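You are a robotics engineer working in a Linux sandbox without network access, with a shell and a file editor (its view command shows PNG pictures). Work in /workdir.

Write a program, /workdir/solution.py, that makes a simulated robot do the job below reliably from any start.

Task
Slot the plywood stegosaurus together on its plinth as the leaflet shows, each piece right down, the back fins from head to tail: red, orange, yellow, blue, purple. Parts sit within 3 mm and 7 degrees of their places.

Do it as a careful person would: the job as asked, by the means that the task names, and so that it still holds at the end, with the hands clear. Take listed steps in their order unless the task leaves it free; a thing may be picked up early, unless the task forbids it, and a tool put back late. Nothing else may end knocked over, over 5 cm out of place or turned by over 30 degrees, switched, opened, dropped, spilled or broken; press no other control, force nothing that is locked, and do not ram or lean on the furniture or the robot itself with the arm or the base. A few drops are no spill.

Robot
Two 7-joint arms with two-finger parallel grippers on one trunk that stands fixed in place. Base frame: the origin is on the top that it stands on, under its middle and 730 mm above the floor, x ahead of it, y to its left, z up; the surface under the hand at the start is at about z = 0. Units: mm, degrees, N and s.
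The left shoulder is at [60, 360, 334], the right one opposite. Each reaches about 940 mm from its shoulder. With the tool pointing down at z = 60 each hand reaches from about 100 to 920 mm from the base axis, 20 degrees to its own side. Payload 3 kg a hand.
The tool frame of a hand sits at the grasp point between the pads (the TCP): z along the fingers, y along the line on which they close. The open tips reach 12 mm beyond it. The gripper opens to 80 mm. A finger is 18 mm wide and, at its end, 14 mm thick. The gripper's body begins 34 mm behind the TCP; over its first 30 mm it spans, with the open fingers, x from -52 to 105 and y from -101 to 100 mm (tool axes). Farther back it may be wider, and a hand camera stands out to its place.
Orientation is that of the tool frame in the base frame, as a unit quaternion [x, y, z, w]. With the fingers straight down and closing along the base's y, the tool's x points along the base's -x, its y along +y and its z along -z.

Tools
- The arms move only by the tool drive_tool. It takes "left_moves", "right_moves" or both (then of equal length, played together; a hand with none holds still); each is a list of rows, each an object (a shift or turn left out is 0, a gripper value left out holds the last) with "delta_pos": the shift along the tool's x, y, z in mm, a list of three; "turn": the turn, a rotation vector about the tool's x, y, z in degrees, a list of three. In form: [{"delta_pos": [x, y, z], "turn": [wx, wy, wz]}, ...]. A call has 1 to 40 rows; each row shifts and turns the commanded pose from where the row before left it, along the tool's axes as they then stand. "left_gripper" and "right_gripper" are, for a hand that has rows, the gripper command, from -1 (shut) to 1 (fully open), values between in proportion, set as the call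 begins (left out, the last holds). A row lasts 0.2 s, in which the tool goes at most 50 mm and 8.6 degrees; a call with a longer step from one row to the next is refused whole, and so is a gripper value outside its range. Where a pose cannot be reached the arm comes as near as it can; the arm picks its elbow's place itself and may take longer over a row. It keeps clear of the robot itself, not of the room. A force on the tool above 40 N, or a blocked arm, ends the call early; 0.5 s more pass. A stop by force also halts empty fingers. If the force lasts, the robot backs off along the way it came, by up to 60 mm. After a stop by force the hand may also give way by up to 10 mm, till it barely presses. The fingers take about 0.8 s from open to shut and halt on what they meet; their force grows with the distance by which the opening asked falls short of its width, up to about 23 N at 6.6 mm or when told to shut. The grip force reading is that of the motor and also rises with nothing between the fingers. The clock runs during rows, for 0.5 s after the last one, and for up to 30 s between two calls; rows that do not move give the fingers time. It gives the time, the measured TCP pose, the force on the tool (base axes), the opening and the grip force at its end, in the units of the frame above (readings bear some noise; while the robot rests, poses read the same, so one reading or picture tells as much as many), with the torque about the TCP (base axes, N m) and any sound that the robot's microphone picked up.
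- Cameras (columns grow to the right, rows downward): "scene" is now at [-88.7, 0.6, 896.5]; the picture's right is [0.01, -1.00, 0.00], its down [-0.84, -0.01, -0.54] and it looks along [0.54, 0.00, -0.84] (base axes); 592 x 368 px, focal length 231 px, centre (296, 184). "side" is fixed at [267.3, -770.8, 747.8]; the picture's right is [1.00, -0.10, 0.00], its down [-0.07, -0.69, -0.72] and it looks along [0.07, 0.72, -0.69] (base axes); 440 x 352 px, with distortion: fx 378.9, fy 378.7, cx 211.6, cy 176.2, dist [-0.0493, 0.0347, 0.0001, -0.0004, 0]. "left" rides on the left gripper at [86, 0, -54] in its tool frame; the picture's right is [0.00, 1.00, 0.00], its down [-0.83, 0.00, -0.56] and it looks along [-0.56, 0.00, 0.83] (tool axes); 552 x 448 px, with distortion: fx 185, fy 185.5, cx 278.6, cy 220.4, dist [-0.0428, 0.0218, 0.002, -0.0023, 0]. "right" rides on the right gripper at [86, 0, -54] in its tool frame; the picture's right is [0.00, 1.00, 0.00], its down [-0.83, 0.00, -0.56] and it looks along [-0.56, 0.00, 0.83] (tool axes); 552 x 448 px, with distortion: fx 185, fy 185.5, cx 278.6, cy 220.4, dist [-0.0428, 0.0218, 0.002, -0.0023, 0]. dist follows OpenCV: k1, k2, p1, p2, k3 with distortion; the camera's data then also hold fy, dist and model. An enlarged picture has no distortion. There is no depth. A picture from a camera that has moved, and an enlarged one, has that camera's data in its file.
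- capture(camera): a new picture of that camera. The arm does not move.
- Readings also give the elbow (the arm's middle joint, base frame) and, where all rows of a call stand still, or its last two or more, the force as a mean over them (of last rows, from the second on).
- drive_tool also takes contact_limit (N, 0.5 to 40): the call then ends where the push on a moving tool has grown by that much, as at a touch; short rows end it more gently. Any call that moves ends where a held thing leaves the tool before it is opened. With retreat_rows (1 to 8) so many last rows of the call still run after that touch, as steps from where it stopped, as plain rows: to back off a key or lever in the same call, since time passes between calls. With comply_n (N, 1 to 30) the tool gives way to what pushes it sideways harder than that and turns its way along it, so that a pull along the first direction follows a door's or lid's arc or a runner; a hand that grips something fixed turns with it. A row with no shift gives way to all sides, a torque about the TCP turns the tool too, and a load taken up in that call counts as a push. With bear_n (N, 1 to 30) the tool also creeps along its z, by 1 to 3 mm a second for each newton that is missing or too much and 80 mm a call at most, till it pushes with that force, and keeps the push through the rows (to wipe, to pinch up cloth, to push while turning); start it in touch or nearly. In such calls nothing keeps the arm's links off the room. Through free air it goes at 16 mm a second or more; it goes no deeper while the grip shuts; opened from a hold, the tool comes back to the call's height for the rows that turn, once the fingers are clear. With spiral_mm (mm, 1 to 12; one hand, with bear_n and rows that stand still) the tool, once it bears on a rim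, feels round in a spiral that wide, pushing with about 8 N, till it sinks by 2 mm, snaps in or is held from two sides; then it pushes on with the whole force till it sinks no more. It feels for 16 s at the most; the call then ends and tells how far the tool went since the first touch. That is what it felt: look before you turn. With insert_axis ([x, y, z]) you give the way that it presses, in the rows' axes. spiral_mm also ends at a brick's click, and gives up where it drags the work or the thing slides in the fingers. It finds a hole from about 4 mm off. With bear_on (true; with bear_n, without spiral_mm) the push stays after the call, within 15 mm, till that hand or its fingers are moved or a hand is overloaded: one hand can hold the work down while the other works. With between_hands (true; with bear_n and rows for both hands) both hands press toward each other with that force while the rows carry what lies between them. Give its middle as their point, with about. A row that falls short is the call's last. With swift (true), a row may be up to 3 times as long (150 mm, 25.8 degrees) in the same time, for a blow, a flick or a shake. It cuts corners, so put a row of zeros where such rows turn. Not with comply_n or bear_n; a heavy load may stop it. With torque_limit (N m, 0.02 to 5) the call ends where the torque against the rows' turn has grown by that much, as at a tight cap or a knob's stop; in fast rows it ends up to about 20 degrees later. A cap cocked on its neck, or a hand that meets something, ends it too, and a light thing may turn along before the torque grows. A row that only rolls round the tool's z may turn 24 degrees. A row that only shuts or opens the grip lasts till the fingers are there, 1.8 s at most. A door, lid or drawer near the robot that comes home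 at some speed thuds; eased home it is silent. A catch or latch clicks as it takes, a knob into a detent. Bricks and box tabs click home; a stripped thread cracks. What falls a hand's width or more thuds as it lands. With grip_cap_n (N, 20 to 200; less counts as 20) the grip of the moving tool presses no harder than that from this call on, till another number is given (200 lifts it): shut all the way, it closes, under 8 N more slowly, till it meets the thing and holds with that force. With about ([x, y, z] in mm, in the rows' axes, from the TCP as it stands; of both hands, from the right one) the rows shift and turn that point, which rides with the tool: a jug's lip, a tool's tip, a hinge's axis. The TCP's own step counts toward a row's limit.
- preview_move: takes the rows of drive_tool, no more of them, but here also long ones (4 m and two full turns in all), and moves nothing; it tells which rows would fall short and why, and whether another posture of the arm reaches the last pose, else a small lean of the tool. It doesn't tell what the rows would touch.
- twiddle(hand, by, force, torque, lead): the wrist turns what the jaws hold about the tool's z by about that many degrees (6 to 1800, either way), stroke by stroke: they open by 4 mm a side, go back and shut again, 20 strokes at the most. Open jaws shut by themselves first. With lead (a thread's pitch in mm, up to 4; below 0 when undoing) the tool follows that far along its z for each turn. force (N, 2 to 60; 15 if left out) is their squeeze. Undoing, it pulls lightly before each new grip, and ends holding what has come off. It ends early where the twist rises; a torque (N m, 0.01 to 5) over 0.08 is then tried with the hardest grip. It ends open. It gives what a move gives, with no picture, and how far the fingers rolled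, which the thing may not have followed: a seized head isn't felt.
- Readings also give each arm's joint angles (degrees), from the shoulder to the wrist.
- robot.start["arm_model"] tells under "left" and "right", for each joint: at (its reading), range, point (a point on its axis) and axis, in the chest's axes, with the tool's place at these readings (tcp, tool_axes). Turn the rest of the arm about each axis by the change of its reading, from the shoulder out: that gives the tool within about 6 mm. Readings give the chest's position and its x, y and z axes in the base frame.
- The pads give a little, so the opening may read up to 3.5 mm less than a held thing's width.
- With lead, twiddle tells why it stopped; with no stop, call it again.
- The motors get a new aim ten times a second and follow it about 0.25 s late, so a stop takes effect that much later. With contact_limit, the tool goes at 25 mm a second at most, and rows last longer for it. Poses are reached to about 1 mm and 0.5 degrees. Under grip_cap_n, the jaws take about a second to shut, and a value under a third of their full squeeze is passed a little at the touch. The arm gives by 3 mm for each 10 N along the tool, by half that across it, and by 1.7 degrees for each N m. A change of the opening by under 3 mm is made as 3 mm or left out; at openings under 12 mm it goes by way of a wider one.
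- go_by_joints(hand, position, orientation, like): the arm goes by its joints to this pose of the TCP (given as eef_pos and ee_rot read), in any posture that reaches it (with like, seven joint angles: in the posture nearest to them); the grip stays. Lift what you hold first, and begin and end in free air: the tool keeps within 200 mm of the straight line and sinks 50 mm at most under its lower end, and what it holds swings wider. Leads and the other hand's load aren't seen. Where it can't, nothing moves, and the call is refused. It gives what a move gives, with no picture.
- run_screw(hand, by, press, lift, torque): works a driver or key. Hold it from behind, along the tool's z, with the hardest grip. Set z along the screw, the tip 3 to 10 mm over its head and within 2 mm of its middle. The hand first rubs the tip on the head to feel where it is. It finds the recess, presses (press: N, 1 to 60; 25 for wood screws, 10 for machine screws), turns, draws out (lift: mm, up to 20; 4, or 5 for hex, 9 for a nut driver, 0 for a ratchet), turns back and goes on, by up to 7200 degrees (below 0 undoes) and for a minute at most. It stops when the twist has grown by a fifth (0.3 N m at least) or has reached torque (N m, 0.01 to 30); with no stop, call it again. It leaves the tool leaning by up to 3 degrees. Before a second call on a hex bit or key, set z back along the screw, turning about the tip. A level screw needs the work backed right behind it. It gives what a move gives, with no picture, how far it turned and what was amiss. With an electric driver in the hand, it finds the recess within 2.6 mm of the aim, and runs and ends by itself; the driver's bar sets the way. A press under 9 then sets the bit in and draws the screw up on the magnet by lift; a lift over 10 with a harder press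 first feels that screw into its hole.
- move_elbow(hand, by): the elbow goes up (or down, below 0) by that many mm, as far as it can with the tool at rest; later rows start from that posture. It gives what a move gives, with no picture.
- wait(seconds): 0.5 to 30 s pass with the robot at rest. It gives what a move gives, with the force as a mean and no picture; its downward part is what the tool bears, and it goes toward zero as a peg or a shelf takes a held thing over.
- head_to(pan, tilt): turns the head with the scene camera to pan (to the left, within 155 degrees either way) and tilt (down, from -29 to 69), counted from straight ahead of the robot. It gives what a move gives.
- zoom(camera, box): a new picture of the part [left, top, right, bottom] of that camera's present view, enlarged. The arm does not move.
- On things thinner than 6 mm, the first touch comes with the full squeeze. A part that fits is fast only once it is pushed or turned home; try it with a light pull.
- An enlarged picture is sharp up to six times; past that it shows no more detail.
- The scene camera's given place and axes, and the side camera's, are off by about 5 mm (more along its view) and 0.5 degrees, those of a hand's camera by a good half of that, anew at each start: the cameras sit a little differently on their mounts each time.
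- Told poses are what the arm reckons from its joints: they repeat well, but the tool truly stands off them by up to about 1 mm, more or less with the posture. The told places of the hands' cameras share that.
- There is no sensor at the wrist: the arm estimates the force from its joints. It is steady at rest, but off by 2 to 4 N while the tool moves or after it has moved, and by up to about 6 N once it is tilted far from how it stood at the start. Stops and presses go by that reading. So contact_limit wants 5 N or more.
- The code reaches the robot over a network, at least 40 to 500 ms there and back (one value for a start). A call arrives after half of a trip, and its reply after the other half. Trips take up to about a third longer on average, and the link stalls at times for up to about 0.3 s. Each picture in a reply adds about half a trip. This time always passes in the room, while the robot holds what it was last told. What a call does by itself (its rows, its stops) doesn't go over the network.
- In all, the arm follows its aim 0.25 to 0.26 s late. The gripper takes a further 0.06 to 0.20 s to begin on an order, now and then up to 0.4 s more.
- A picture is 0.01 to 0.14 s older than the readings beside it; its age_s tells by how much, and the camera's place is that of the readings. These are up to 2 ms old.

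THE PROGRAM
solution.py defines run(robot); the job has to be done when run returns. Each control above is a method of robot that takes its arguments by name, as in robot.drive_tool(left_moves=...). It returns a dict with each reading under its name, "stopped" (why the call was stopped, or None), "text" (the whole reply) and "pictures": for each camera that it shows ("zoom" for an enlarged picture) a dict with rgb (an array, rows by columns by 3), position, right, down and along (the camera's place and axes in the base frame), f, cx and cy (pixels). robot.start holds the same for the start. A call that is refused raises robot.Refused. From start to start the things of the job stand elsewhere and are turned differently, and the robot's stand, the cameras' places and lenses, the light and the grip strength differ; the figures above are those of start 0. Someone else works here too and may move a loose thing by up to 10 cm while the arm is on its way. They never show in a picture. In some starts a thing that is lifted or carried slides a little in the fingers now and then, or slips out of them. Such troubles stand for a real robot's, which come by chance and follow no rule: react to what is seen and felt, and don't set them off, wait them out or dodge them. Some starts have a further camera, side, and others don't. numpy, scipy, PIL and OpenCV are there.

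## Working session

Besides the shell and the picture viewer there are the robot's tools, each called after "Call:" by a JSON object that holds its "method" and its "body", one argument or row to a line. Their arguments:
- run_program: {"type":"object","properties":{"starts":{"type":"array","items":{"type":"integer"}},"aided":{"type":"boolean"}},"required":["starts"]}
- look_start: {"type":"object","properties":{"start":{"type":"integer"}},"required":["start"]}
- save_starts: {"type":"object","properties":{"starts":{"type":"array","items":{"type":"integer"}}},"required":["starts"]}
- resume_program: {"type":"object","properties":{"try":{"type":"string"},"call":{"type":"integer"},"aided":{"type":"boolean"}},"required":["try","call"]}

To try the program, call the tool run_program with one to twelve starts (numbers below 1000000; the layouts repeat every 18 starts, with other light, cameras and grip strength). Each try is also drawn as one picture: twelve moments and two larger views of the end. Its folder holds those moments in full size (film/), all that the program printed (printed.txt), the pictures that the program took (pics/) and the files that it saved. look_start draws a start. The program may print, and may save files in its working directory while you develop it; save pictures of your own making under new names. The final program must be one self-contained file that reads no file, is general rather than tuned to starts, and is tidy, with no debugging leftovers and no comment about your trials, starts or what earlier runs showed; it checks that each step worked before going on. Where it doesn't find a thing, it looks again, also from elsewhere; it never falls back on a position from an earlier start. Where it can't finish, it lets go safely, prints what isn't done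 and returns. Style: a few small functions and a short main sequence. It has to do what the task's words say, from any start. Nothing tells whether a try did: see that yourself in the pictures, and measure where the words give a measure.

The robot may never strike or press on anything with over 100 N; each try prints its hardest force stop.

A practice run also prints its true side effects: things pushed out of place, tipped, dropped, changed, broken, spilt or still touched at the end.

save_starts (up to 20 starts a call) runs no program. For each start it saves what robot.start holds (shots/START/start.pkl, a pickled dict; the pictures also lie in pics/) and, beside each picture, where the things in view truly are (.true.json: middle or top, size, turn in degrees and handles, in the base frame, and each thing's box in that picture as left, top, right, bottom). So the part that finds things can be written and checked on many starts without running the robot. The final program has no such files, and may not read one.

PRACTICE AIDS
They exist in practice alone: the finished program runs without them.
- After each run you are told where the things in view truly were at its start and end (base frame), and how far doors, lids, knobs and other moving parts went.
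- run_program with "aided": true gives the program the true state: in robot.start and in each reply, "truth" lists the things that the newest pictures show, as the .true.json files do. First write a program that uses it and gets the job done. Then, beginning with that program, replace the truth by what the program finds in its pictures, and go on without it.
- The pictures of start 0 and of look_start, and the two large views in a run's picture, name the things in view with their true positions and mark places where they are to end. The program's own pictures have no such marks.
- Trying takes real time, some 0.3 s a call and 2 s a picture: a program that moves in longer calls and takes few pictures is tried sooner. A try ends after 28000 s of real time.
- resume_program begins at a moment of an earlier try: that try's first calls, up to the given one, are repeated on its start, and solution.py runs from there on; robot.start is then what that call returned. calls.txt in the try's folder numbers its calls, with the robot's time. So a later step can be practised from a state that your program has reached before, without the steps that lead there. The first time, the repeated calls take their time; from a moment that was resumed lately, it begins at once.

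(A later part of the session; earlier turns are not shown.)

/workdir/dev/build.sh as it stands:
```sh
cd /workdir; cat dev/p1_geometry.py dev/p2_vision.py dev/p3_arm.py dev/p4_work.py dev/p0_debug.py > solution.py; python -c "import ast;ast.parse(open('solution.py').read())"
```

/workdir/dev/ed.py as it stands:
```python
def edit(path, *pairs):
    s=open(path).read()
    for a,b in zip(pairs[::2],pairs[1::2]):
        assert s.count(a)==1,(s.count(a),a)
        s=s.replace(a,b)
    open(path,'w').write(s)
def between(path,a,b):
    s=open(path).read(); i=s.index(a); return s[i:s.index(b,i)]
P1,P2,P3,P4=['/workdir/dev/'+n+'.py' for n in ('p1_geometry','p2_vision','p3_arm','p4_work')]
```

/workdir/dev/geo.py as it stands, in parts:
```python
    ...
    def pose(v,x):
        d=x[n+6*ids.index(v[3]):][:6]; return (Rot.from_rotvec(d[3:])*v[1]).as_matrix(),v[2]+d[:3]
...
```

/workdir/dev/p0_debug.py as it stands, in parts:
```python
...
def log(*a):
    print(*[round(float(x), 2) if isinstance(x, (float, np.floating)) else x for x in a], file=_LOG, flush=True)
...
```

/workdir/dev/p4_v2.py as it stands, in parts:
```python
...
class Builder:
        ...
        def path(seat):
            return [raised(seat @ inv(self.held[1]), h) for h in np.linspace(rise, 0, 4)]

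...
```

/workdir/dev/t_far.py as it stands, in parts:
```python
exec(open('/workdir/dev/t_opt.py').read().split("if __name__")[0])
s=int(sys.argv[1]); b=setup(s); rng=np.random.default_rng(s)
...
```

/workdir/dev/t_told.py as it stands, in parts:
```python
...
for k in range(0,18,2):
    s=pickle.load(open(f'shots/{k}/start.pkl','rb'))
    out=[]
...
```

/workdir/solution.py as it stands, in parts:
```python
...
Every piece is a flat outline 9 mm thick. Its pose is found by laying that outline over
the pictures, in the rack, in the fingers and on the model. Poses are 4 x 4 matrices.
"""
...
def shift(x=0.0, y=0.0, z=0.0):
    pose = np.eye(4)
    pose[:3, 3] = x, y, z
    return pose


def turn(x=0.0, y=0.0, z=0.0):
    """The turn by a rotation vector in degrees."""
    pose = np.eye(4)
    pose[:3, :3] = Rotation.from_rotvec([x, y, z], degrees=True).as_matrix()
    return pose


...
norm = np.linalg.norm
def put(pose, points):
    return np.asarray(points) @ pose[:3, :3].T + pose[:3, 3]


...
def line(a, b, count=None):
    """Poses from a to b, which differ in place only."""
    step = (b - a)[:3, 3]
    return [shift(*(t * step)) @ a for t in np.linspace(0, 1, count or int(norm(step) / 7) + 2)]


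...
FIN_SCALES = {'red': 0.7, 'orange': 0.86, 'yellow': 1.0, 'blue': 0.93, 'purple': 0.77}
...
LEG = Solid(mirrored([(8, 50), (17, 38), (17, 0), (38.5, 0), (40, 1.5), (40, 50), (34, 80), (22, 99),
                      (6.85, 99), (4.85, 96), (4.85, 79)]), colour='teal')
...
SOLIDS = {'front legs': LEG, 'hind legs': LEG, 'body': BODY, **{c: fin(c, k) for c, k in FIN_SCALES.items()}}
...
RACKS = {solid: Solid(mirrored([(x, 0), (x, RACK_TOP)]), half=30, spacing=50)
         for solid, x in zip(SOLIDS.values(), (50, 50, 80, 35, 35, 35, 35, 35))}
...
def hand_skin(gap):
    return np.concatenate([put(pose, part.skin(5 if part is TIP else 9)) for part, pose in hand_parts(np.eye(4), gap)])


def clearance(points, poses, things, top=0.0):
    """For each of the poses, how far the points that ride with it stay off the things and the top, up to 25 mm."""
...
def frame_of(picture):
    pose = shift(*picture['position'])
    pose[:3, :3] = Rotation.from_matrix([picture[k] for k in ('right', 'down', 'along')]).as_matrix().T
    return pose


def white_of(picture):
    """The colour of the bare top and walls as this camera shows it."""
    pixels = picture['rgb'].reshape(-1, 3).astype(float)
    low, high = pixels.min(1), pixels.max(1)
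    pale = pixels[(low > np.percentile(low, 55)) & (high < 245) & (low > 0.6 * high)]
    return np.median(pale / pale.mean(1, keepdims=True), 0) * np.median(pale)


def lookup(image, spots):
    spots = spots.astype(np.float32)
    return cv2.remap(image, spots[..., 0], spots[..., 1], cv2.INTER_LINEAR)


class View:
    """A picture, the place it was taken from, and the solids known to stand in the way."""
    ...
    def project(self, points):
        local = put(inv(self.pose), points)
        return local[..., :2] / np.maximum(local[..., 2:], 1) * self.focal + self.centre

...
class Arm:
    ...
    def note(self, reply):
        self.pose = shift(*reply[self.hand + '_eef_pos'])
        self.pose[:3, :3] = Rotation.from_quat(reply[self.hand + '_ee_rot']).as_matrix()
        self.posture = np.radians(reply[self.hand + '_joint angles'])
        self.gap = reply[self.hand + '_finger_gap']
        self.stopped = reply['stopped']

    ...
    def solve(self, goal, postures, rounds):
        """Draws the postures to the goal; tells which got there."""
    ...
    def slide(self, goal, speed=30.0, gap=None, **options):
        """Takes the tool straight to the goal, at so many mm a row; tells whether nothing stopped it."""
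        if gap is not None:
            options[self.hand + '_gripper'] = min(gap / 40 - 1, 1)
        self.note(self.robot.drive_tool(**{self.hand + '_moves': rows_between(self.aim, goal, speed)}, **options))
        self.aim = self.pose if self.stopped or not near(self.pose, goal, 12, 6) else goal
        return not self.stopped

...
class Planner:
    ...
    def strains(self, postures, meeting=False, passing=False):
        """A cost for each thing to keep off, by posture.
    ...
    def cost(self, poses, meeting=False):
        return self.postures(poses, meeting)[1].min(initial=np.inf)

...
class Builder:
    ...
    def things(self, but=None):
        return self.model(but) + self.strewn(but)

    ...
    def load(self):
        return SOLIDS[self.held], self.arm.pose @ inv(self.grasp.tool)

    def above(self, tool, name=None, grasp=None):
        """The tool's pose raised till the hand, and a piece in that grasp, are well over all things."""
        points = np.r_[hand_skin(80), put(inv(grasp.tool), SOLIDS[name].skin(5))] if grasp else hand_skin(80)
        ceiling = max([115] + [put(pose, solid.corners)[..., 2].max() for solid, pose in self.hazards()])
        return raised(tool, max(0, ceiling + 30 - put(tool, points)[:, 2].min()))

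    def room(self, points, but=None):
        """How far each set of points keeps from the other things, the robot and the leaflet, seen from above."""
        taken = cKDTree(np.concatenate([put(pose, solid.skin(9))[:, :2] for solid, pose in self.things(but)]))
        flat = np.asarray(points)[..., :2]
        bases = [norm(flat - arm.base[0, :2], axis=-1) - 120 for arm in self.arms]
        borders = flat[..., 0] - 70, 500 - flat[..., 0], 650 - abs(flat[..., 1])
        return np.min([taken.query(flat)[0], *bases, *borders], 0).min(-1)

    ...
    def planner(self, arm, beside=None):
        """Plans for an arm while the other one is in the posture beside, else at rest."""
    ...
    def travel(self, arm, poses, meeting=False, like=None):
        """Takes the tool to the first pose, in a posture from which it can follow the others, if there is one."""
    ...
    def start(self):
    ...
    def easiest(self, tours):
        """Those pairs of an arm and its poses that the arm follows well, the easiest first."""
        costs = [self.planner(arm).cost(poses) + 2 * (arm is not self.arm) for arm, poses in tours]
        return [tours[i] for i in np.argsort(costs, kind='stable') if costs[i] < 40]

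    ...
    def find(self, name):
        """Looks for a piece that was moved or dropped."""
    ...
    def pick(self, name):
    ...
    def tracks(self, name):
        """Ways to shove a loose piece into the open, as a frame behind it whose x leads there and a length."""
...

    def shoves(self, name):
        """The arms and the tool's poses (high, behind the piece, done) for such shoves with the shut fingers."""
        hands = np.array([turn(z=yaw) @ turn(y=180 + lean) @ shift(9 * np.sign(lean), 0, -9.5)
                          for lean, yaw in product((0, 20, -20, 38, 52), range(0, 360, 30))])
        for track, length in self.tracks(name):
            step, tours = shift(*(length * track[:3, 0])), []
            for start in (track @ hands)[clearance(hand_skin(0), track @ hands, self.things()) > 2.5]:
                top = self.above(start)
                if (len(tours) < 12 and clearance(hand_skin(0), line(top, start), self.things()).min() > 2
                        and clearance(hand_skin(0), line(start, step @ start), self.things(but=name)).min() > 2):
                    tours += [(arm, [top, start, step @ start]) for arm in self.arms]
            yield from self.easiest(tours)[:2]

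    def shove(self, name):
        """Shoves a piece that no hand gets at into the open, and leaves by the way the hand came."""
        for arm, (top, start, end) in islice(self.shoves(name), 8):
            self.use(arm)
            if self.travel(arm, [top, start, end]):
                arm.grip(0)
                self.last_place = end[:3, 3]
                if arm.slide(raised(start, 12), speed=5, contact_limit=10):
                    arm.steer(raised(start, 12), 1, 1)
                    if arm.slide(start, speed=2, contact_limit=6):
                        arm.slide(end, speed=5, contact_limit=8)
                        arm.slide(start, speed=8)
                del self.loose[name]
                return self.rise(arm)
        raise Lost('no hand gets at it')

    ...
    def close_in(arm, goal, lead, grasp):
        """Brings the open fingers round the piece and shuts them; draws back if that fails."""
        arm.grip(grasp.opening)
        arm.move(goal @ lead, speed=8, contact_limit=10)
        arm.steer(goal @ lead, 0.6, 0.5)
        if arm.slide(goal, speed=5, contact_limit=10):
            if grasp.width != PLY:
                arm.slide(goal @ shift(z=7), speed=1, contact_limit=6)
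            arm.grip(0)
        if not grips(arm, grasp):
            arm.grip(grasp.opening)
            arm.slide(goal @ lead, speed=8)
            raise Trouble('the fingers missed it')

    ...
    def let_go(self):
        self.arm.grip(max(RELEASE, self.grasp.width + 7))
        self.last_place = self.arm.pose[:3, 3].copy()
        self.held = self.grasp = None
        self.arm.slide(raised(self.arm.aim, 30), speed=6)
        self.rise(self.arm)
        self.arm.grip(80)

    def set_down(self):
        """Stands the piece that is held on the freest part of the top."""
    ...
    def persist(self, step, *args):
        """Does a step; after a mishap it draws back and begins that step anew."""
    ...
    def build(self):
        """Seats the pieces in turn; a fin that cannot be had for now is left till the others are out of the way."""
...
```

```bash
cd /workdir; cat > /tmp/t.py <<'EOF'
import sys,time,pickle,glob; sys.path.insert(0,'/workdir')
from solution import *
# rectified top views of the first scene pictures
ims=[]
for k in [0,1,2,3,4,5,6,7,8,9,10,11,12,13,14,15,16,17]:
    s=pickle.load(open(f'shots/{k}/start.pkl','rb')); p=s['pictures']['scene']
    v=View(p,white_of(p),frame_of(p))
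    xs=np.arange(900,-300,-4); ys=np.arange(1100,-1100,-4)
    P=np.stack([*np.meshgrid(xs,ys,indexing='ij'),np.zeros((len(xs),len(ys)))],2)
    im=lookup(p['rgb'],v.project(P))[...,::-1].copy()
    for y in (-700,-600,-500,500,600,700): cv2.line(im,((1100-y)//4,0),((1100-y)//4,300),(0,0,255),1)
    for x in (0,): cv2.line(im,(0,(900-x)//4),(550,(900-x)//4),(0,0,255),1)
    cv2.putText(im,str(k),(5,20),0,.7,(0,255,255),2)
    ims.append(im)
cv2.imwrite('/tmp/m.png',np.vstack([np.hstack(ims[i:i+3]) for i in range(0,18,3)]))
EOF
python /tmp/t.py
```

```text
(no output)
```

View /tmp/m.png

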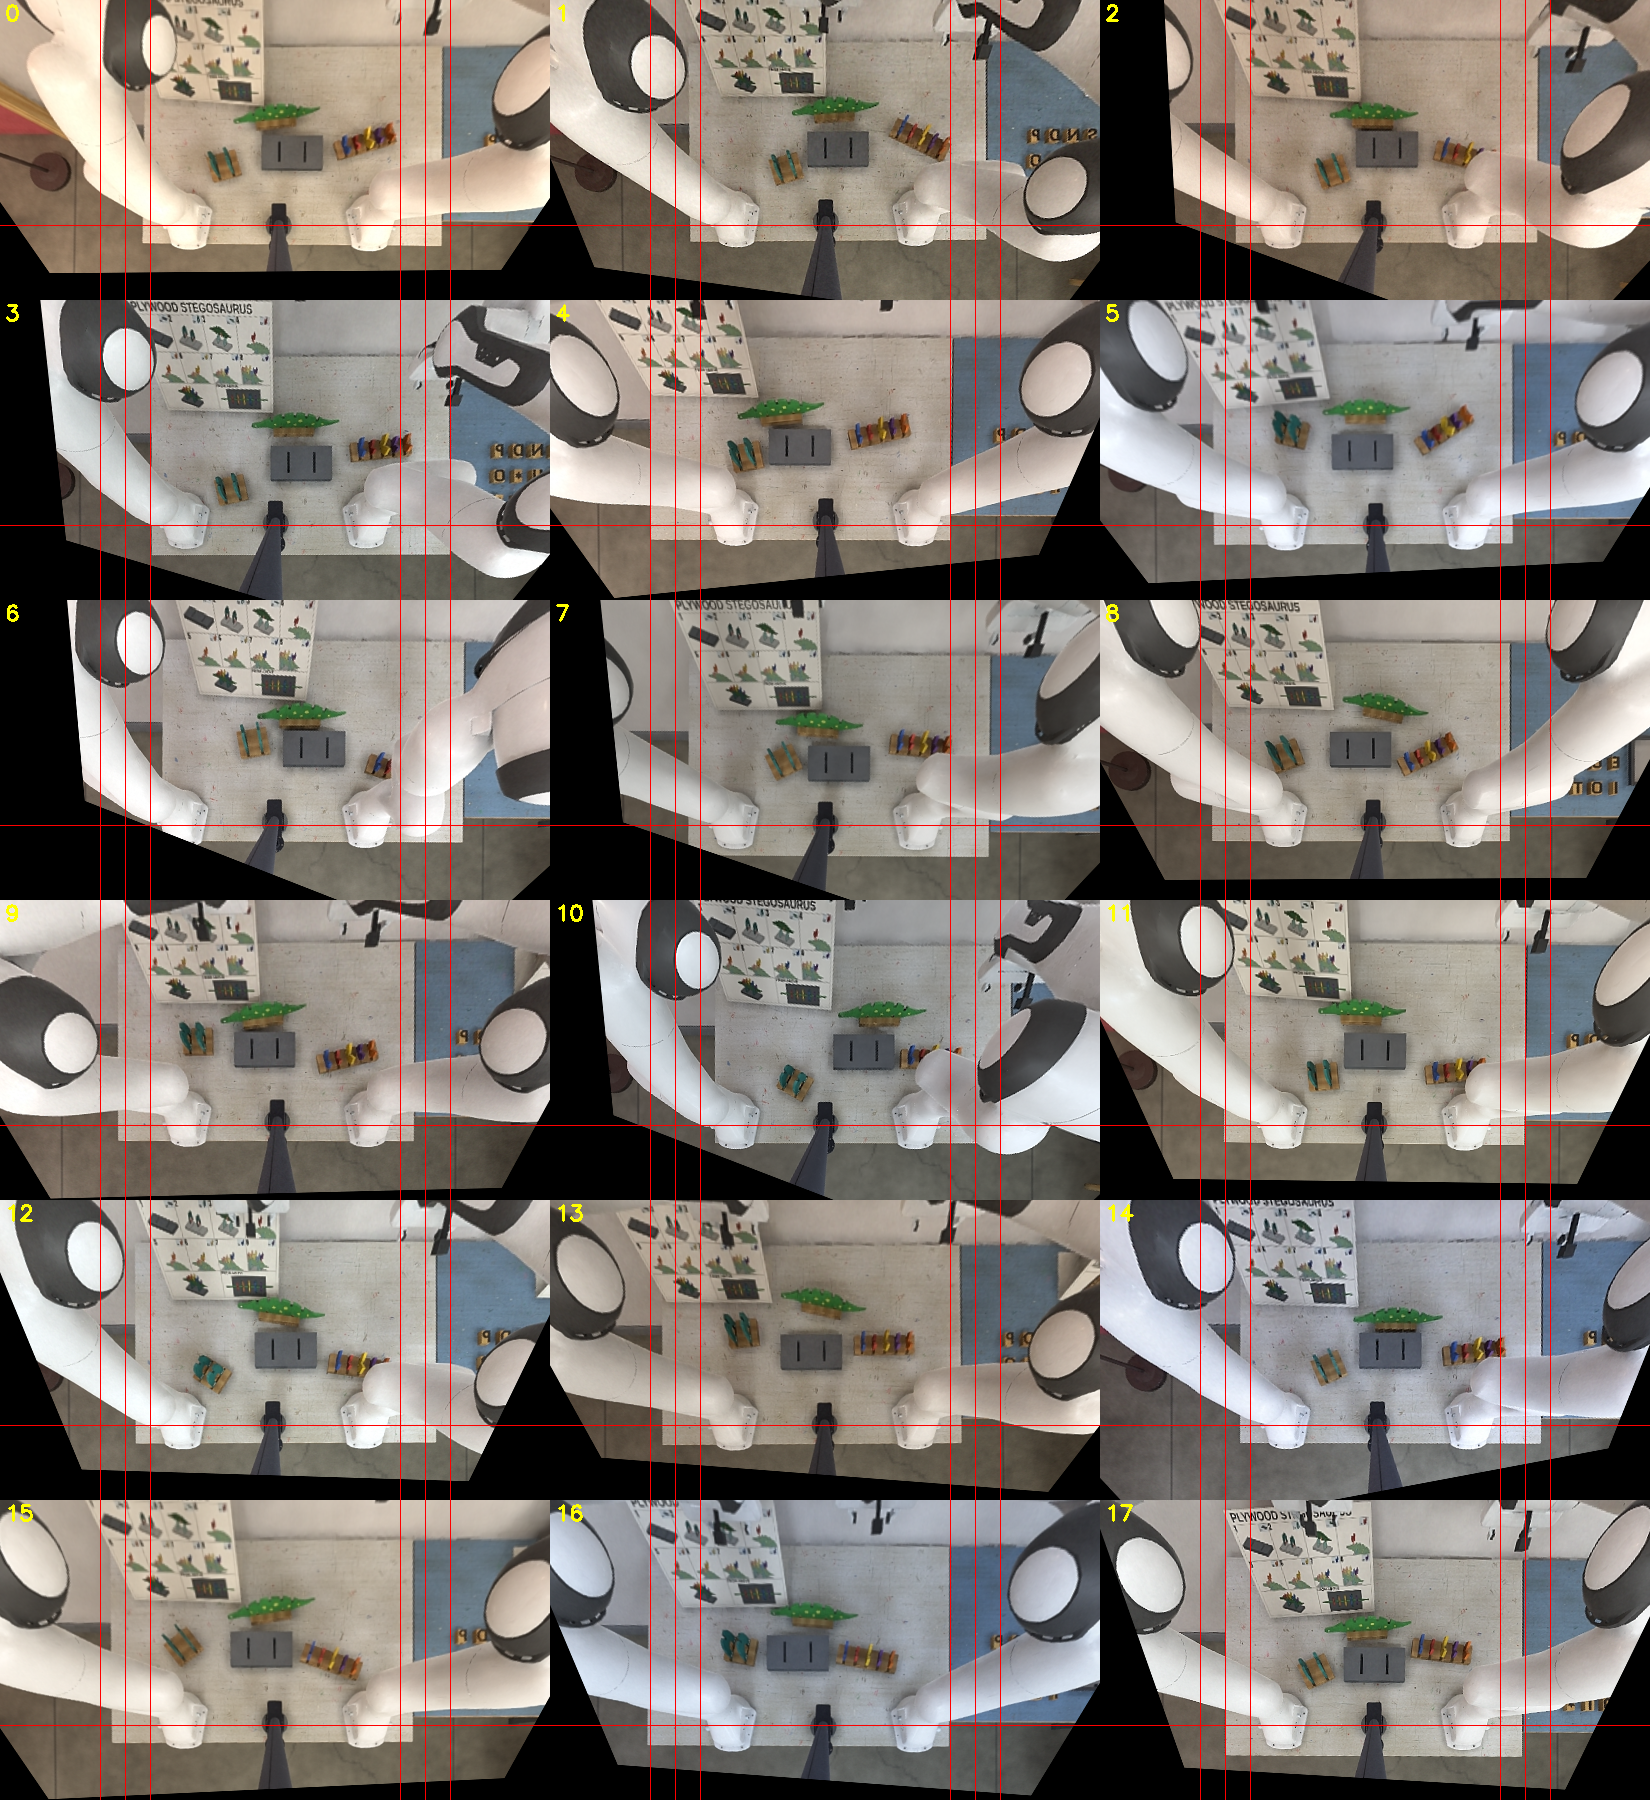

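```bash
cd /workdir; cat > /tmp/e.py <<'EOF'
exec(open('dev/ed.py').read())
edit(P4, "650 - abs(flat[..., 1])", "550 - abs(flat[..., 1] - self.plinth[1, 3])")
EOF
python /tmp/e.py; python dev/strip.py; cat > /tmp/t.py <<'EOF'
import sys,time,pickle,glob; sys.path.insert(0,'/workdir')
from solution import *
np.set_printoptions(precision=1,suppress=True,linewidth=200)
def six(p): return np.r_[p[:3,3],Rotation.from_matrix(p[:3,:3]).as_euler('xyz',degrees=True)]
class R: start=pickle.load(open('shots/90/start.pkl','rb'))
b=Builder(R())
b.plinth=shift(290,-50)@turn(z=-90); b.seated=[n for n in SOLIDS if n!='red']; b.lifted=set(SOLIDS)
b.racks={'a':(RACKS[LEG],shift(239,217)@turn(z=16))}
b.loose={'red':shift(145,435,4.5)@turn(z=-30)@turn(x=90)@shift(*-SOLIDS['red'].middle)}
for a in b.arms: a.posture=a.rest
hands = np.array([turn(z=yaw) @ turn(y=180 + lean) @ shift(9 * np.sign(lean), 0, -9.5)
                          for lean, yaw in product((0, 20, -20, 38, 52), range(0, 360, 30))])
lab=list(product((0, 20, -20, 38, 52), range(0, 360, 30)))
for p in [(145,435),(120,465),(175,405)]:
  for arm in b.arms:
    pl=b.planner(arm); res=[]
    for h,l in zip(hands,lab):
        T=shift(*p,4)@h
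        q,ok=arm.solve(T,np.r_[[arm.rest],arm.seeds],35)
        if ok.any():
            s=pl.strains(q[ok]); k=s.sum(0).argmin(); 
            q2,ok2=arm.solve(b.above(T),q[ok][k:k+1],35)
            res.append((s.sum(0)[k],l,s[:,k],ok2[0],pl.strains(q2).sum()))
    res.sort(key=lambda r:r[0])
    print(p,arm.hand)
    for r in res[:4]: print('  ',round(r[0],1),*r[1:])
EOF
python /tmp/t.py
```

```text
unused var band _floor
1646 lines
(145, 435) left
   23.4 (52, 90) [ 0.   0.   0.  19.9  0.   0.   0.   2.9  0.   0.   0.   0.   0.   0.   0.5  0.   0.   0. ] True 23.794398242213923
   23.4 (52, 0) [ 0.   0.   0.  20.4  0.   0.   0.   2.9  0.   0.   0.   0.   0.   0.   0.1  0.   0.   0. ] True 22.269145787743682
   24.3 (52, 60) [ 0.   0.   0.  21.4  0.   0.   0.   2.9  0.   0.   0.   0.   0.   0.   0.   0.   0.   0. ] True 23.019166208544757
   24.5 (52, 30) [ 0.   0.   0.  21.6  0.   0.   0.   2.9  0.   0.   0.   0.   0.   0.   0.   0.   0.   0. ] True 23.461951111234082
(145, 435) right
   84.5 (52, 330) [ 0.   0.  81.6  0.   0.   0.   0.   2.9  0.   0.   0.   0.   0.   0.   0.   0.   0.   0. ] True 82.84702108725287
   100.3 (38, 330) [  0.    0.  100.3   0.    0.    0.    0.    0.    0.    0.    0.    0.    0.    0.    0.    0.    0.    0. ] True 112.12997295804463
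   130.5 (-20, 150) [  0.    0.  129.3   0.    0.    0.    0.    0.    0.    0.    1.2   0.    0.    0.    0.    0.    0.    0. ] True 220.32253393376237
   138.4 (20, 330) [  0.    0.  129.3   0.    0.    0.    0.    0.    0.    0.    1.    0.    0.    0.    0.    0.    0.    8. ] False 229.6077397241144
(120, 465) left
   18.6 (52, 30) [ 0.   0.   0.  15.7  0.   0.   0.   2.9  0.   0.   0.   0.   0.   0.   0.   0.   0.   0. ] True 16.790648074042807
   18.7 (52, 90) [ 0.   0.   0.  15.7  0.   0.   0.   2.9  0.   0.   0.   0.   0.   0.   0.   0.   0.   0. ] True 17.32250688166244
   19.2 (52, 60) [ 0.   0.   0.  16.3  0.   0.   0.   2.9  0.   0.   0.   0.   0.   0.   0.   0.   0.   0. ] True 17.93130232910868
   26.6 (52, 120) [ 0.   0.   0.  23.   0.   0.   0.   2.9  0.   0.   0.   0.   0.   0.   0.7  0.   0.   0. ] True 26.145180145297743
(120, 465) right
   139.8 (52, 330) [  0.    0.  133.    0.    0.    0.    0.    2.9   0.    0.    3.9   0.    0.1   0.    0.    0.    0.    0. ] True 136.11306393638583
   151.7 (38, 330) [  0.    0.  146.6   0.    0.    0.    0.    0.    0.    0.    5.1   0.    0.    0.    0.    0.    0.    0. ] True 186.71887653396493
   183.6 (-20, 120) [  0.    0.  177.6   0.    0.    0.    0.    0.    0.    0.    3.1   0.    2.9   0.    0.    0.    0.    0. ] True 302.68589221690036
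   185.9 (20, 300) [  0.    0.  175.1   0.    0.    0.    0.    0.    0.    0.    3.2   0.    5.1   0.    0.    0.    0.    2.5] True 296.77103380991326
(175, 405) left
   16.1 (52, 330) [ 0.   0.   0.  13.1  0.   0.   0.   2.9  0.   0.   0.   0.   0.   0.   0.1  0.   0.   0. ] True 14.852593975229942
   16.7 (52, 60) [ 0.   0.   0.  13.7  0.   0.   0.   2.9  0.   0.   0.   0.   0.   0.   0.   0.   0.   0. ] True 15.182761431307815
   17.3 (52, 0) [ 0.   0.   0.  14.3  0.   0.   0.   2.9  0.   0.   0.   0.   0.   0.   0.   0.   0.   0. ] True 15.70571452182802
   17.5 (52, 30) [ 0.   0.   0.  14.6  0.   0.   0.   2.9  0.   0.   0.   0.   0.   0.   0.   0.   0.   0. ] True 16.243660209089114
(175, 405) right
   31.4 (52, 330) [ 0.   0.  28.5  0.   0.   0.   0.   2.9  0.   0.   0.   0.   0.   0.   0.   0.   0.   0. ] True 29.742444661252158
   46.6 (38, 330) [ 0.   0.  46.6  0.   0.   0.   0.   0.   0.   0.   0.   0.   0.   0.   0.   0.   0.   0. ] True 49.27816196748318
   58.0 (-20, 180) [ 0.   0.  54.1  0.   0.   0.   0.1  0.   0.   0.   3.5  0.   0.3  0.   0.   0.   0.   0. ] True 132.41853764303485
   65.1 (-20, 150) [ 0.   0.  65.1  0.   0.   0.   0.   0.   0.   0.   0.   0.   0.   0.   0.   0.   0.   0. ] True 105.36963374635162
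```

```bash
cd /workdir; cat > /tmp/e.py <<'EOF'
exec(open('dev/ed.py').read())
edit(P4, between(P4,'    def shoves(self','    def shove(self'), '''    def wrist_room(self, tool):
        """How far the wrist keeps from the arms' own columns, up to what is plenty."""
        return min(300, *(norm(put(tool, (0, 0, -207))[:2] - arm.base[0, :2]) for arm in self.arms))

    def shoves(self, name):
        """The arms and the tool's poses (high, behind the piece, done) for such shoves with the shut fingers."""
        hands = np.array([turn(z=yaw) @ turn(y=180 + lean) @ shift(9 * np.sign(lean), 0, -9.5)
                          for lean, yaw in product((0, 20, -20, 38, 52), range(0, 360, 30))])
        for track, length in self.tracks(name):
            step, tours = shift(*(length * track[:3, 0])), []
            starts = (track @ hands)[clearance(hand_skin(0), track @ hands, self.things()) > 2.5]
            for start in sorted(starts, key=self.wrist_room, reverse=True):
                top = self.above(start)
                if (len(tours) < 12 and clearance(hand_skin(0), line(top, start), self.things()).min() > 2
                        and clearance(hand_skin(0), line(start, step @ start), self.things(but=name)).min() > 2):
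                    tours += [(arm, [top, start, step @ start]) for arm in self.arms]
            yield from self.easiest(tours)[:2]

''')
EOF
python /tmp/e.py; python dev/strip.py; cat > /tmp/t.py <<'EOF'
import sys,time,pickle,glob; sys.path.insert(0,'/workdir')
from solution import *
np.set_printoptions(precision=1,suppress=True,linewidth=200)
def six(p): return np.r_[p[:3,3],Rotation.from_matrix(p[:3,:3]).as_euler('xyz',degrees=True)]
class R: start=pickle.load(open('shots/90/start.pkl','rb'))
b=Builder(R())
b.plinth=shift(290,-50)@turn(z=-90); b.seated=[n for n in SOLIDS if n!='red']; b.lifted=set(SOLIDS)
b.racks={'a':(RACKS[LEG],shift(239,217)@turn(z=16))}
b.loose={'red':shift(145,435,4.5)@turn(z=-30)@turn(x=90)@shift(*-SOLIDS['red'].middle)}
for a in b.arms: a.posture=a.rest
t=time.time()
for arm,(top,s,e) in islice(b.shoves('red'),8):
    print(round(time.time()-t), arm.hand, six(s), (e-s)[:2,3], b.planner(arm).cost([top,s,e]))
EOF
python /tmp/t.py
```

```text
unused var band _floor
1651 lines
4 left [ 114.2  468.3   17.   180.   -38.  -165. ] [ 90.5 -90.5] 35.903468202484625
7 left [ 118.3  473.4   17.   180.   -38.  -150. ] [110.9 -64. ] 33.47945249225413
7 left [ 119.4  472.7   17.  -180.   -38.   -90. ] [110.9 -64. ] 34.7290220604607
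11 left [ 121.9  477.9   17.  -180.   -38.  -120. ] [  64.  -110.9] 33.29367604630888
11 left [ 121.4  478.4   17.   180.   -38.  -150. ] [  64.  -110.9] 35.020790263756595
13 left [ 126.7  481.3   17.   180.   -38.  -165. ] [ 90.5 -90.5] 20.4029469117806
13 left [ 127.   480.7   17.   180.   -38.  -135. ] [ 90.5 -90.5] 26.654593345176803
32 left [ 137.5  486.9   17.  -180.   -38.  -120. ] [  64.  -110.9] 19.0475483724564
```

```bash
cd /workdir; cat > dev/res.py <<'EOF'
"""usage: python dev/res.py K 'preset code'  -> debug solution.py that resumes with preset state"""
import sys,base64,pickle,zlib,subprocess
import numpy as np
k,preset=sys.argv[1:3]
subprocess.run(['sh','dev/build.sh'],check=True)
s=pickle.load(open(f'shots/{k}/start.pkl','rb'))
s['pictures'].pop('side',None)
blob=base64.b64encode(zlib.compress(pickle.dumps(s))).decode()
open('solution.py','a').write(f'''
import base64,zlib
_S=pickle.loads(zlib.decompress(base64.b64decode({blob!r})))
class Proxy:
    def __init__(s,r): s.r=r; s.start=_S
    def __getattr__(s,n): return getattr(s.r,n)
def run(robot):
    b=builder=Builder(Proxy(robot))
    reply=robot.wait(seconds=.5)
    for a in b.arms: a.note(reply); a.aim=a.pose
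'''+''.join('    '+l+'\n' for l in preset.strip().split('\n'))+'''
    try:
        for _ in range(2):
            if len(builder.seated) < len(SOLIDS): builder.build()
    except Lost as trouble: print('Giving up:', trouble)
    with suppress(Lost): builder.persist(builder.finish)
    print('left', [name for name in SOLIDS if name not in builder.seated])
''')
EOF
python dev/res.py 90 "
b.plinth=shift(290,-50)@turn(z=-90); b.seated=[n for n in SOLIDS if n!='red']; b.lifted=set(SOLIDS)
b.racks={'a':(RACKS[LEG],shift(239,217)@turn(z=16)),'b':(RACKS[BODY],shift(425,16)@turn(z=-83)),'c':(RACKS[SOLIDS['yellow']],shift(333,-337)@turn(z=17))}
b.start(); b.measure_plinth(); b.last_place=np.array([145.,435,0])
"; python -c "import solution"; rm -f log.txt
```

```text
(no output)
```

Call:
{"method": "resume_program", "body": {
  "try": "046_start90",
  "call": 1227
}}

```text
start 90: the program ran to its end; ended at 1891 s after 369 calls; force stops 2, the hardest at 46 N; side effects: none; picture: runs/052_start90/film.png
truly, at the start (base frame, mm): leg piece middle [231.0, 245.0, 62.0], turned 16.0 degrees; leg piece middle [246.0, 191.0, 62.0], turned 16.0 degrees; stegosaurus body middle [426.0, 13.0, 57.0], turned -83.0 degrees; red back fin middle [321.0, -295.0, 38.0], turned 17.0 degrees; orange back fin middle [359.0, -421.0, 42.0], turned 17.0 degrees; yellow back fin middle [333.0, -337.0, 46.0], turned 17.0 degrees; blue back fin middle [308.0, -253.0, 44.0], turned 17.0 degrees; purple back fin middle [346.0, -379.0, 40.0], turned 17.0 degrees; stegosaurus leaflet middle [597.0, 265.0, 133.0], turned -94.0 degrees; fin rack middle [333.0, -337.0, 12.0], turned -73.0 degrees; body rack middle [426.0, 16.0, 12.0], turned 7.0 degrees
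truly, at the end (base frame, mm): leg piece middle [290.0, 0.0, 66.0], turned 0.0 degrees; leg piece middle [290.0, -100.0, 66.0], turned 0.0 degrees; stegosaurus body middle [290.0, -52.0, 120.0], turned -90.0 degrees; red back fin middle [290.0, 34.0, 136.0], turned 179.0 degrees; orange back fin middle [290.0, -8.0, 159.0], turned 0.0 degrees; yellow back fin middle [290.0, -50.0, 169.0], turned 180.0 degrees; blue back fin middle [290.0, -92.0, 161.0], turned 0.0 degrees; purple back fin middle [289.0, -134.0, 138.0], turned 0.0 degrees; letter p type block middle [340.0, -830.0, 12.0], turned -90.0 degrees; letter o type block middle [240.0, -830.0, 12.0], turned -90.0 degrees; star type block middle [140.0, -830.0, 12.0], turned -90.0 degrees; fin rack middle [333.0, -337.0, 12.0], turned -73.0 degrees; letter d type block middle [340.0, -905.0, 12.0], turned -90.0 degrees; star type block middle [240.0, -905.0, 12.0], turned -90.0 degrees
left []
```

```bash
cd /workdir; python dev/strip.py; grep -v "^travel\|(k[0-9]" runs/052_start90/log.txt | cut -c1-260 | head -90; cat runs/052_start90/printed.txt
```

```text
unused var band _floor
1651 lines
  pads 1.0
calibrated left [ 1.02 -2.05  0.95  0.02  0.05 -0.01]
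  pads 1.0
calibrated right [-2.34  0.72  5.04 -0.01 -0.16  0.14]
  plinth [289.83 -49.75   0.49   0.11   0.15 -90.02] 0.72
    BARRED left [283.56 515.   244.23 180.   -10.    30.  ]
    BARRED right [225.   296.44 244.23 180.   -10.   -60.  ]
  hints []
  hints [(0.42, array([357, 414]))]
  TUMBLE [ 353.75  433.46    5.84  -90.41    0.44 -119.16] [376.27 420.89   5.66] 0.93
  seat [289.83 -49.75   0.49   0.11   0.15 -90.02] 0.0
  sits red [ -86.27 -386.68 -132.07  -81.18  -47.44   47.44]
option red 31 [(28.6, 'l', 39), (28.6, 'l', 39), (28.6, 'l', 39), (28.6, 'l', 39)]
  chose left [ 353.75  433.46    5.84  -90.41    0.44 -119.16] [  0.   -8.8   5.  -90.   90.    0. ] 39 [ 0.15 -0.62 60.  ]
  measure [ 353.59  433.03    4.54  -89.74    0.16 -118.98] 0.99 [ 0.46  1.29  0.08  0.67 -0.18 -0.28]
  measure [ 353.09  432.76    5.3   -90.02    0.04 -119.04] 0.97 [ 0.47 -0.76 -0.3  -0.28  0.06 -0.12]
  gripped 38.7 39 [ 1.4 -0.4 -0.9] [-0.35  1.3   1.7   0.07  0.09 -0.22]
    kept 0.95 126.07 best 0.95 126.53 [ 0.    0.01  0.01  0.   -0.    0.  ]
  hold [ 0.78 -0.28  0.24  0.16 -0.11 -1.57] 0.95 38.7
PASSES red [2.0, 2.0, 26.5, 26.5, 50.0] [2.0, 2.0, 2.1, 2.1, 2.1, 2.1]
    kept 0.94 131.28 best 0.94 131.28 [ 0.  0.  0.  0.  0. -0.]
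  hold [-0.06 -0.02  0.04 -0.08 -0.04 -0.02] 0.94 38.7
  meet [ 322.19   -3.04  313.05 -159.08  -47.49  -59.21] [ 22.   0.  45. 180. -55. 180.] 9
  taker sees [-0.74  0.16 -0.17 -0.08  0.18 -0.12] 0.89
  taker sees [ 0.58  0.44  0.1   0.07 -0.    0.  ] 0.99
  gripped 8.5 9 [ 0.1 -2.7 -0.7] [-0.07  0.02 -0.51 -0.08 -0.31  0.05]
    kept 0.98 56.69 best 0.97 64.66 [-0.21 -0.18  0.12 -0.33  0.34  0.38]
  hold [ 0.25 -0.21 -0.08 -0.43 -0.42 -0.17] 0.97 8.5
    kept 0.99 68.38 best 1.0 74.36 [-0.69 -0.02 -0.11 -0.03  0.87  0.02]
  SLID [ 0.46 -0.11 -2.47 -0.25 -0.11 -0.02] 0.99 8.4
  seat [290.2  -50.35   1.09   0.08   0.25 -90.24] 0.95
    kept 0.99 65.26 best 1.0 70.89 [-0.52 -0.02  0.44 -0.01  0.95  0.07]
  hold [ 0.32 -0.04 -0.51  0.   -0.08  0.03] 0.99 8.4
  seat [289.99 -50.01   0.87   0.01   0.05 -90.26] 0.99
  down -1.2 [-1.  -0.3  2.2]
  seated red 1.0
  sits red [-0.7   0.39 -0.1  -0.17  0.08 -0.55]
  seat [290.02 -50.07   0.47  -0.2   -0.04 -90.07] 0.93
  seat [289.63 -49.85   0.98   0.03  -0.04 -89.95] 0.96
  seat [289.63 -49.85   0.98   0.03  -0.04 -89.95] 0.96
  seat [289.63 -49.85   0.98   0.03  -0.04 -89.95] 0.96
  seat [289.63 -49.85   0.98   0.03  -0.04 -89.95] 0.96
  seat [289.63 -49.85   0.98   0.03  -0.04 -89.95] 0.96
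  seated body 0.96
  sits body [-0.22 -0.88  0.51  0.24 -0.    0.13]
  seated orange 0.92
  sits orange [-0.03  0.23 -0.07  0.19  0.11  0.11]
  seated yellow 0.0
  AMISS yellow
  seated blue 0.97
  sits blue [ 0.07 -0.16 -0.02  0.05  0.09 -0.38]
  seated purple 0.99
  sits purple [-0.39  0.27 -0.15 -0.18  0.12  0.02]
  seated red 0.93
  sits red [-0.02  0.41 -0.21  0.4  -0.09 -1.01]
  hints [(0.65, array([ 97., -35.]))]
  TUMBLE [  85.91   -6.67    5.72  -90.24   -0.05 -161.52] [ 96.64 -38.78   5.58] 0.83
  seat [288.91 -49.46   0.69  -0.3    0.08 -89.76] 1.0
  sits yellow [ 192.25  -11.51 -164.97  -89.27  -14.16   14.46]
options yellow 9 [(73.2, 'r', 69), (86.3, 'r', 30), (90.2, 'l', 69), (98.2, 'r', 69), (103.2, 'r', 69), (108.9, 'r', 39)]
  chose right [85.91 -6.67  5.72 90.24  0.05 18.48] [20.5   8.8  33.85 90.   12.49  0.  ] 69 [ 0.13 -0.22 60.  ]
  measure [86.31 -6.63  6.07 90.26 -0.02 18.34] 0.95 [ 0.4   0.35  0.09  0.01 -0.13  0.07]
  measure [86.47 -6.75  5.55 90.04  0.2  18.38] 0.56 [ 0.12 -0.52  0.16 -0.22  0.03 -0.22]
    STOP right stopped in row 6 (right hand): the force on the tool passed its limit at 42 N (the readings are from after the stop); the commanded pose is now the measured one [116.2 -31.5  12.7] 80.0 [ 0.5  0.  -1. ] 1766.7 None
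  gripped 69.4 69 [-1.2 -1.2 -1.4] [ 0.23 -0.84  2.43 -0.25 -0.07 -0.01]
    kept 0.44 74.81 best 0.44 74.81 [ 0.  0.  0. -0. -0. -0.]
  SLID [-0.5  -0.47 -0.4   0.13 -0.43  3.38] 0.44 68.9
PASSES yellow [0.0, 1.5, 1.5, 2.0, 3.0] [0.0, 0.0, 0.2, 0.2, 0.2, 0.2]
    kept 0.98 235.15 best 0.96 236.53 [-0.   -0.01 -0.   -0.   -0.01 -0.  ]
  SLID [ 2.61  0.77 -0.04  0.05 -0.63 12.6 ] 0.98 66.0
  meet [ 332.64   -0.37  265.54   15.5   -32.54 -119.45] [-20.   0.  44. 180. -30.  -0.] 9
  taker sees [-0.25 -1.57  3.48 -0.38 -0.05  0.15] 0.7
  taker sees [ 0.44  0.1  -0.72  0.19  0.02 -0.14] 0.61
  gripped 9.0 9 [ 1.2 -1.6  1.5] [ 0.17 -0.04 -0.21  0.2  -0.06  0.09]
    kept 0.86 97.43 best 0.86 97.72 [-0.05 -0.03 -0.02 -0.03  0.04  0.  ]
  hold [ 0.95 -0.04 -1.28  0.12 -0.01  0.07] 0.86 9.0
    kept 0.91 106.44 best 0.91 106.79 [-0.05 -0.   -0.04 -0.    0.05  0.01]
  hold [ 0.06  0.01  0.03 -0.03  0.06  0.14] 0.91 9.0
  seat [289.43 -48.82   1.33   0.02   0.25 -89.73] 0.98
    kept 0.93 108.43 best 0.93 108.43 [ 0.  0. -0. -0. -0.  0.]
  hold [-0.11  0.01  0.16 -0.11 -0.01 -0.03] 0.93 9.0
  seat [289.56 -49.11   1.2    0.03   0.25 -89.73] 0.87
  down 0.83 [ 1.1 -1.6  2. ]
  seated yellow 0.96
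  sits yellow [-0.2  -0.58  0.74  0.13 -0.01 -0.2 ]
  seat [289.81 -49.3    0.85   0.04   0.21 -89.88] 0.81
  seat [289.31 -49.19   1.18   0.01   0.16 -89.88] 0.93
  seat [289.31 -49.19   1.18   0.01   0.16 -89.88] 0.93
  seat [289.31 -49.19   1.18   0.01   0.16 -89.88] 0.93
  seat [289.31 -49.19   1.18   0.01   0.16 -89.88] 0.93
left []
```

```bash
cd /workdir; grep -H -A1 "passed its limit" runs/*/log.txt | cut -c1-330 | sed 's/(the readings are from after the stop); the commanded pose is now the measured one//' | tail -50; echo; grep -h "gripped" runs/0[3-5]*/log.txt | awk '$3!=9' | wc -l
```

```text
runs/022_start10/log.txt:    STOP left stopped (left hand): the force on the tool passed its limit at 103 N  [696.4  17.4 516.2] 80.0 [ 0.8 -0.1 -1.6] 253.2 None
runs/022_start10/log.txt:TROUBLE red the left arm was stopped on its way (stopped (left hand): the force on the tool passed its limit at 103 N ) [696.4  17.4 516.2] 80.0
runs/022_start10/log.txt-options red 3 [(2.5, 'r', 9), (3.1, 'r', 9), (50.6, 'l', 9)]
--
runs/028_start201/log.txt:    STOP right stopped in row 2 (right hand): the force on the tool passed its limit at 43 N  [ 300.8 -256.4   23.7] 0.0 [-0.7 -0.6 -2. ] 1084.0 None
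runs/028_start201/log.txt-  dragged [-128.38    0.54    2.13] [-0.7 -0.6 -2. ]
--
runs/028_start201/log.txt:    STOP right stopped in row 13 (right hand): the force on the tool passed its limit at 60 N  [ 295.5 -249.    23.6] 0.0 [ 0.4 -0.5 -0.2] 1447.3 None
runs/028_start201/log.txt-  pressed 1.84 [ 0.4 -0.5 -0.2]
runs/028_start201/log.txt:    STOP right stopped in row 5 (right hand): the force on the tool passed its limit at 40 N  [ 309.4 -249.5   23.7] 0.0 [ 1.2  0.5 -0.1] 1448.8 None
runs/028_start201/log.txt-  dragged [-116.38   -0.34    1.94] [ 1.2  0.5 -0.1]
--
runs/028_start201/log.txt:    STOP right stopped in row 8 (right hand): the force on the tool passed its limit at 40 N  [ 344.4 -267.1   21.3] 0.0 [ 2.8 -0.9  1.7] 1665.8 None
runs/028_start201/log.txt-  dragged [-97.75   0.26   1.56] [ 2.8 -0.9  1.7]
--
runs/031_start214/log.txt:    STOP left stopped in row 2 (left hand): the force on the tool passed its limit at 198 N  [257.1  18.  200.4] 79.6 [ 1.7 -0.5 -3.2] 1496.3 None
runs/031_start214/log.txt-  TUMBLE [306.17  81.05  59.81  14.63  20.21 -86.12] [295.85  65.27 100.67] 0.18
--
runs/031_start215/log.txt:    STOP left stopped in row 34 (left hand): the force on the tool passed its limit at 44 N  [382.4 371.4  62.8] 8.5 [-0.7 -0.6  1.4] 1204.5 None
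runs/031_start215/log.txt-travel left [299.16 133.09 206.66] cost 0.0 [-12. -26.  50. 154.  34.  66.  13.]
--
runs/031_start215/log.txt:    STOP left stopped in row 8 (left hand): the force on the tool passed its limit at 40 N  [418.5 336.8  57.1] 49.8 [-0.4 -1.3  1.3] 3067.9 None
runs/031_start215/log.txt-  gripped 49.8 39 [-0.4 -1.3  1.3] [ -1.12  -1.22 -32.68   1.13  -0.06   0.  ]
--
runs/031_start215/log.txt:    STOP left stopped (left hand): the force on the tool passed its limit at 90 N  [530.8 148.4 234.2] 79.9 [ 0.5 -0.9  3.2] 3837.0 None
runs/031_start215/log.txt:TROUBLE purple the left arm was stopped on its way (stopped (left hand): the force on the tool passed its limit at 90 N ) [530.8 148.4 234.2] 79.9
runs/031_start215/log.txt-travel left [355.9  122.1  205.54] cost 0.0 [-38.   9.  68. 135.  13.  77.  26.]
runs/031_start215/log.txt:    STOP left stopped (left hand): the force on the tool passed its limit at 70 N  [524.4 141.2 231.3] 79.9 [1.  0.  7.1] 3840.7 None
runs/031_start215/log.txt:TROUBLE purple the left arm was stopped on its way (stopped (left hand): the force on the tool passed its limit at 70 N ) [524.4 141.2 231.3] 79.9
runs/031_start215/log.txt-travel left [355.9  122.1  205.54] cost 0.0 [-39.   9.  69. 135.  12.  77.  26.]
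runs/031_start215/log.txt:    STOP left stopped (left hand): the force on the tool passed its limit at 40 N  [514.2 135.3 230.7] 79.9 [-2.3 -0.8  6.4] 3844.5 None
runs/031_start215/log.txt:TROUBLE purple the left arm was stopped on its way (stopped (left hand): the force on the tool passed its limit at 40 N ) [514.2 135.3 230.7] 79.9
runs/031_start215/log.txt-travel left [355.9  122.1  205.54] cost 0.0 [-38.   9.  68. 135.  13.  77.  26.]
runs/031_start215/log.txt:    STOP left stopped (left hand): the force on the tool passed its limit at 52 N  [501.7 129.8 230.9] 79.9 [-1.8 -1.4  6.2] 3848.4 None
runs/031_start215/log.txt:TROUBLE purple the left arm was stopped on its way (stopped (left hand): the force on the tool passed its limit at 52 N ) [501.7 129.8 230.9] 79.9
runs/031_start215/log.txt-travel left [330. 620. 340.] cost 0.0 [-44. -31.  -0. 148.  -0.  63. -44.]
--
runs/031_start215/log.txt:    STOP left stopped in row 12 (left hand): the force on the tool passed its limit at 40 N  [396.1 196.6  28.3] 79.9 [-1.1 -2.4  1.9] 4644.2 None
runs/031_start215/log.txt-  gripped 79.9 69 [-1.1 -2.4  1.9] [ 1.58 -0.74 -5.65  0.47 -0.12  0.24]
--
runs/052_start90/log.txt:    STOP right stopped in row 6 (right hand): the force on the tool passed its limit at 42 N  [116.2 -31.5  12.7] 80.0 [ 0.5  0.  -1. ] 1766.7 None
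runs/052_start90/log.txt-  gripped 69.4 69 [-1.2 -1.2 -1.4] [ 0.23 -0.84  2.43 -0.25 -0.07 -0.01]

72
```

```bash
cd /workdir; cat > /tmp/e.py <<'EOF'
exec(open('dev/ed.py').read())
edit(P4, "arm.slide(goal @ shift(z=7), speed=1, contact_limit=6)", "arm.slide(goal @ shift(z=7), speed=0.5, contact_limit=6)")
EOF
python /tmp/e.py; cat > dev/p7_foot.py <<'EOF'

# FOOT TEST
import zlib
def run(robot):
    rng = np.random.default_rng(zlib.crc32(robot.start['pictures']['scene']['rgb'].tobytes()))
    b = Builder(robot)
    b.persist(b.start); b.persist(b.survey)
    def get(name):
        if name not in (b.held, *b.loose): b.find(name)
        if name in b.loose: b.pick(name)
    for name in rng.permutation(list(FIN_SCALES))[:2]:
        name = str(name)
        b.persist(get, name)
        for _ in range(12):
            base = b.arms[int(rng.random() < .7)].base[0]
            ang = rng.uniform(-70, 70)
            spot = shift(*base[:2], 62) @ turn(z=ang) @ shift(rng.uniform(135, 150)) @ turn(z=180) @ turn(y=180 - 40) @ turn(z=rng.choice((0, 90, 180, 270)))
            if clearance(hand_skin(30), spot, b.things()) > 10 and b.travel(b.arm, [b.above(spot, name, b.grasp), spot]):
                b.arm.slide(spot, speed=5, contact_limit=8); break
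        log('INJECT', name, b.arm.pose[:3, 3]); b.let_go()
        t = time.time()
        try:
            b.persist(get, name); print('GOT', name, round(time.time() - t))
            b.set_down()
        except Lost as e:
            print('FAILED', name, e, round(time.time() - t))
    b.persist(b.finish)
EOF
sh dev/build.sh; cat dev/p7_foot.py >> solution.py; python -c "import solution"; rm -f log.txt
```

```text
(no output)
```

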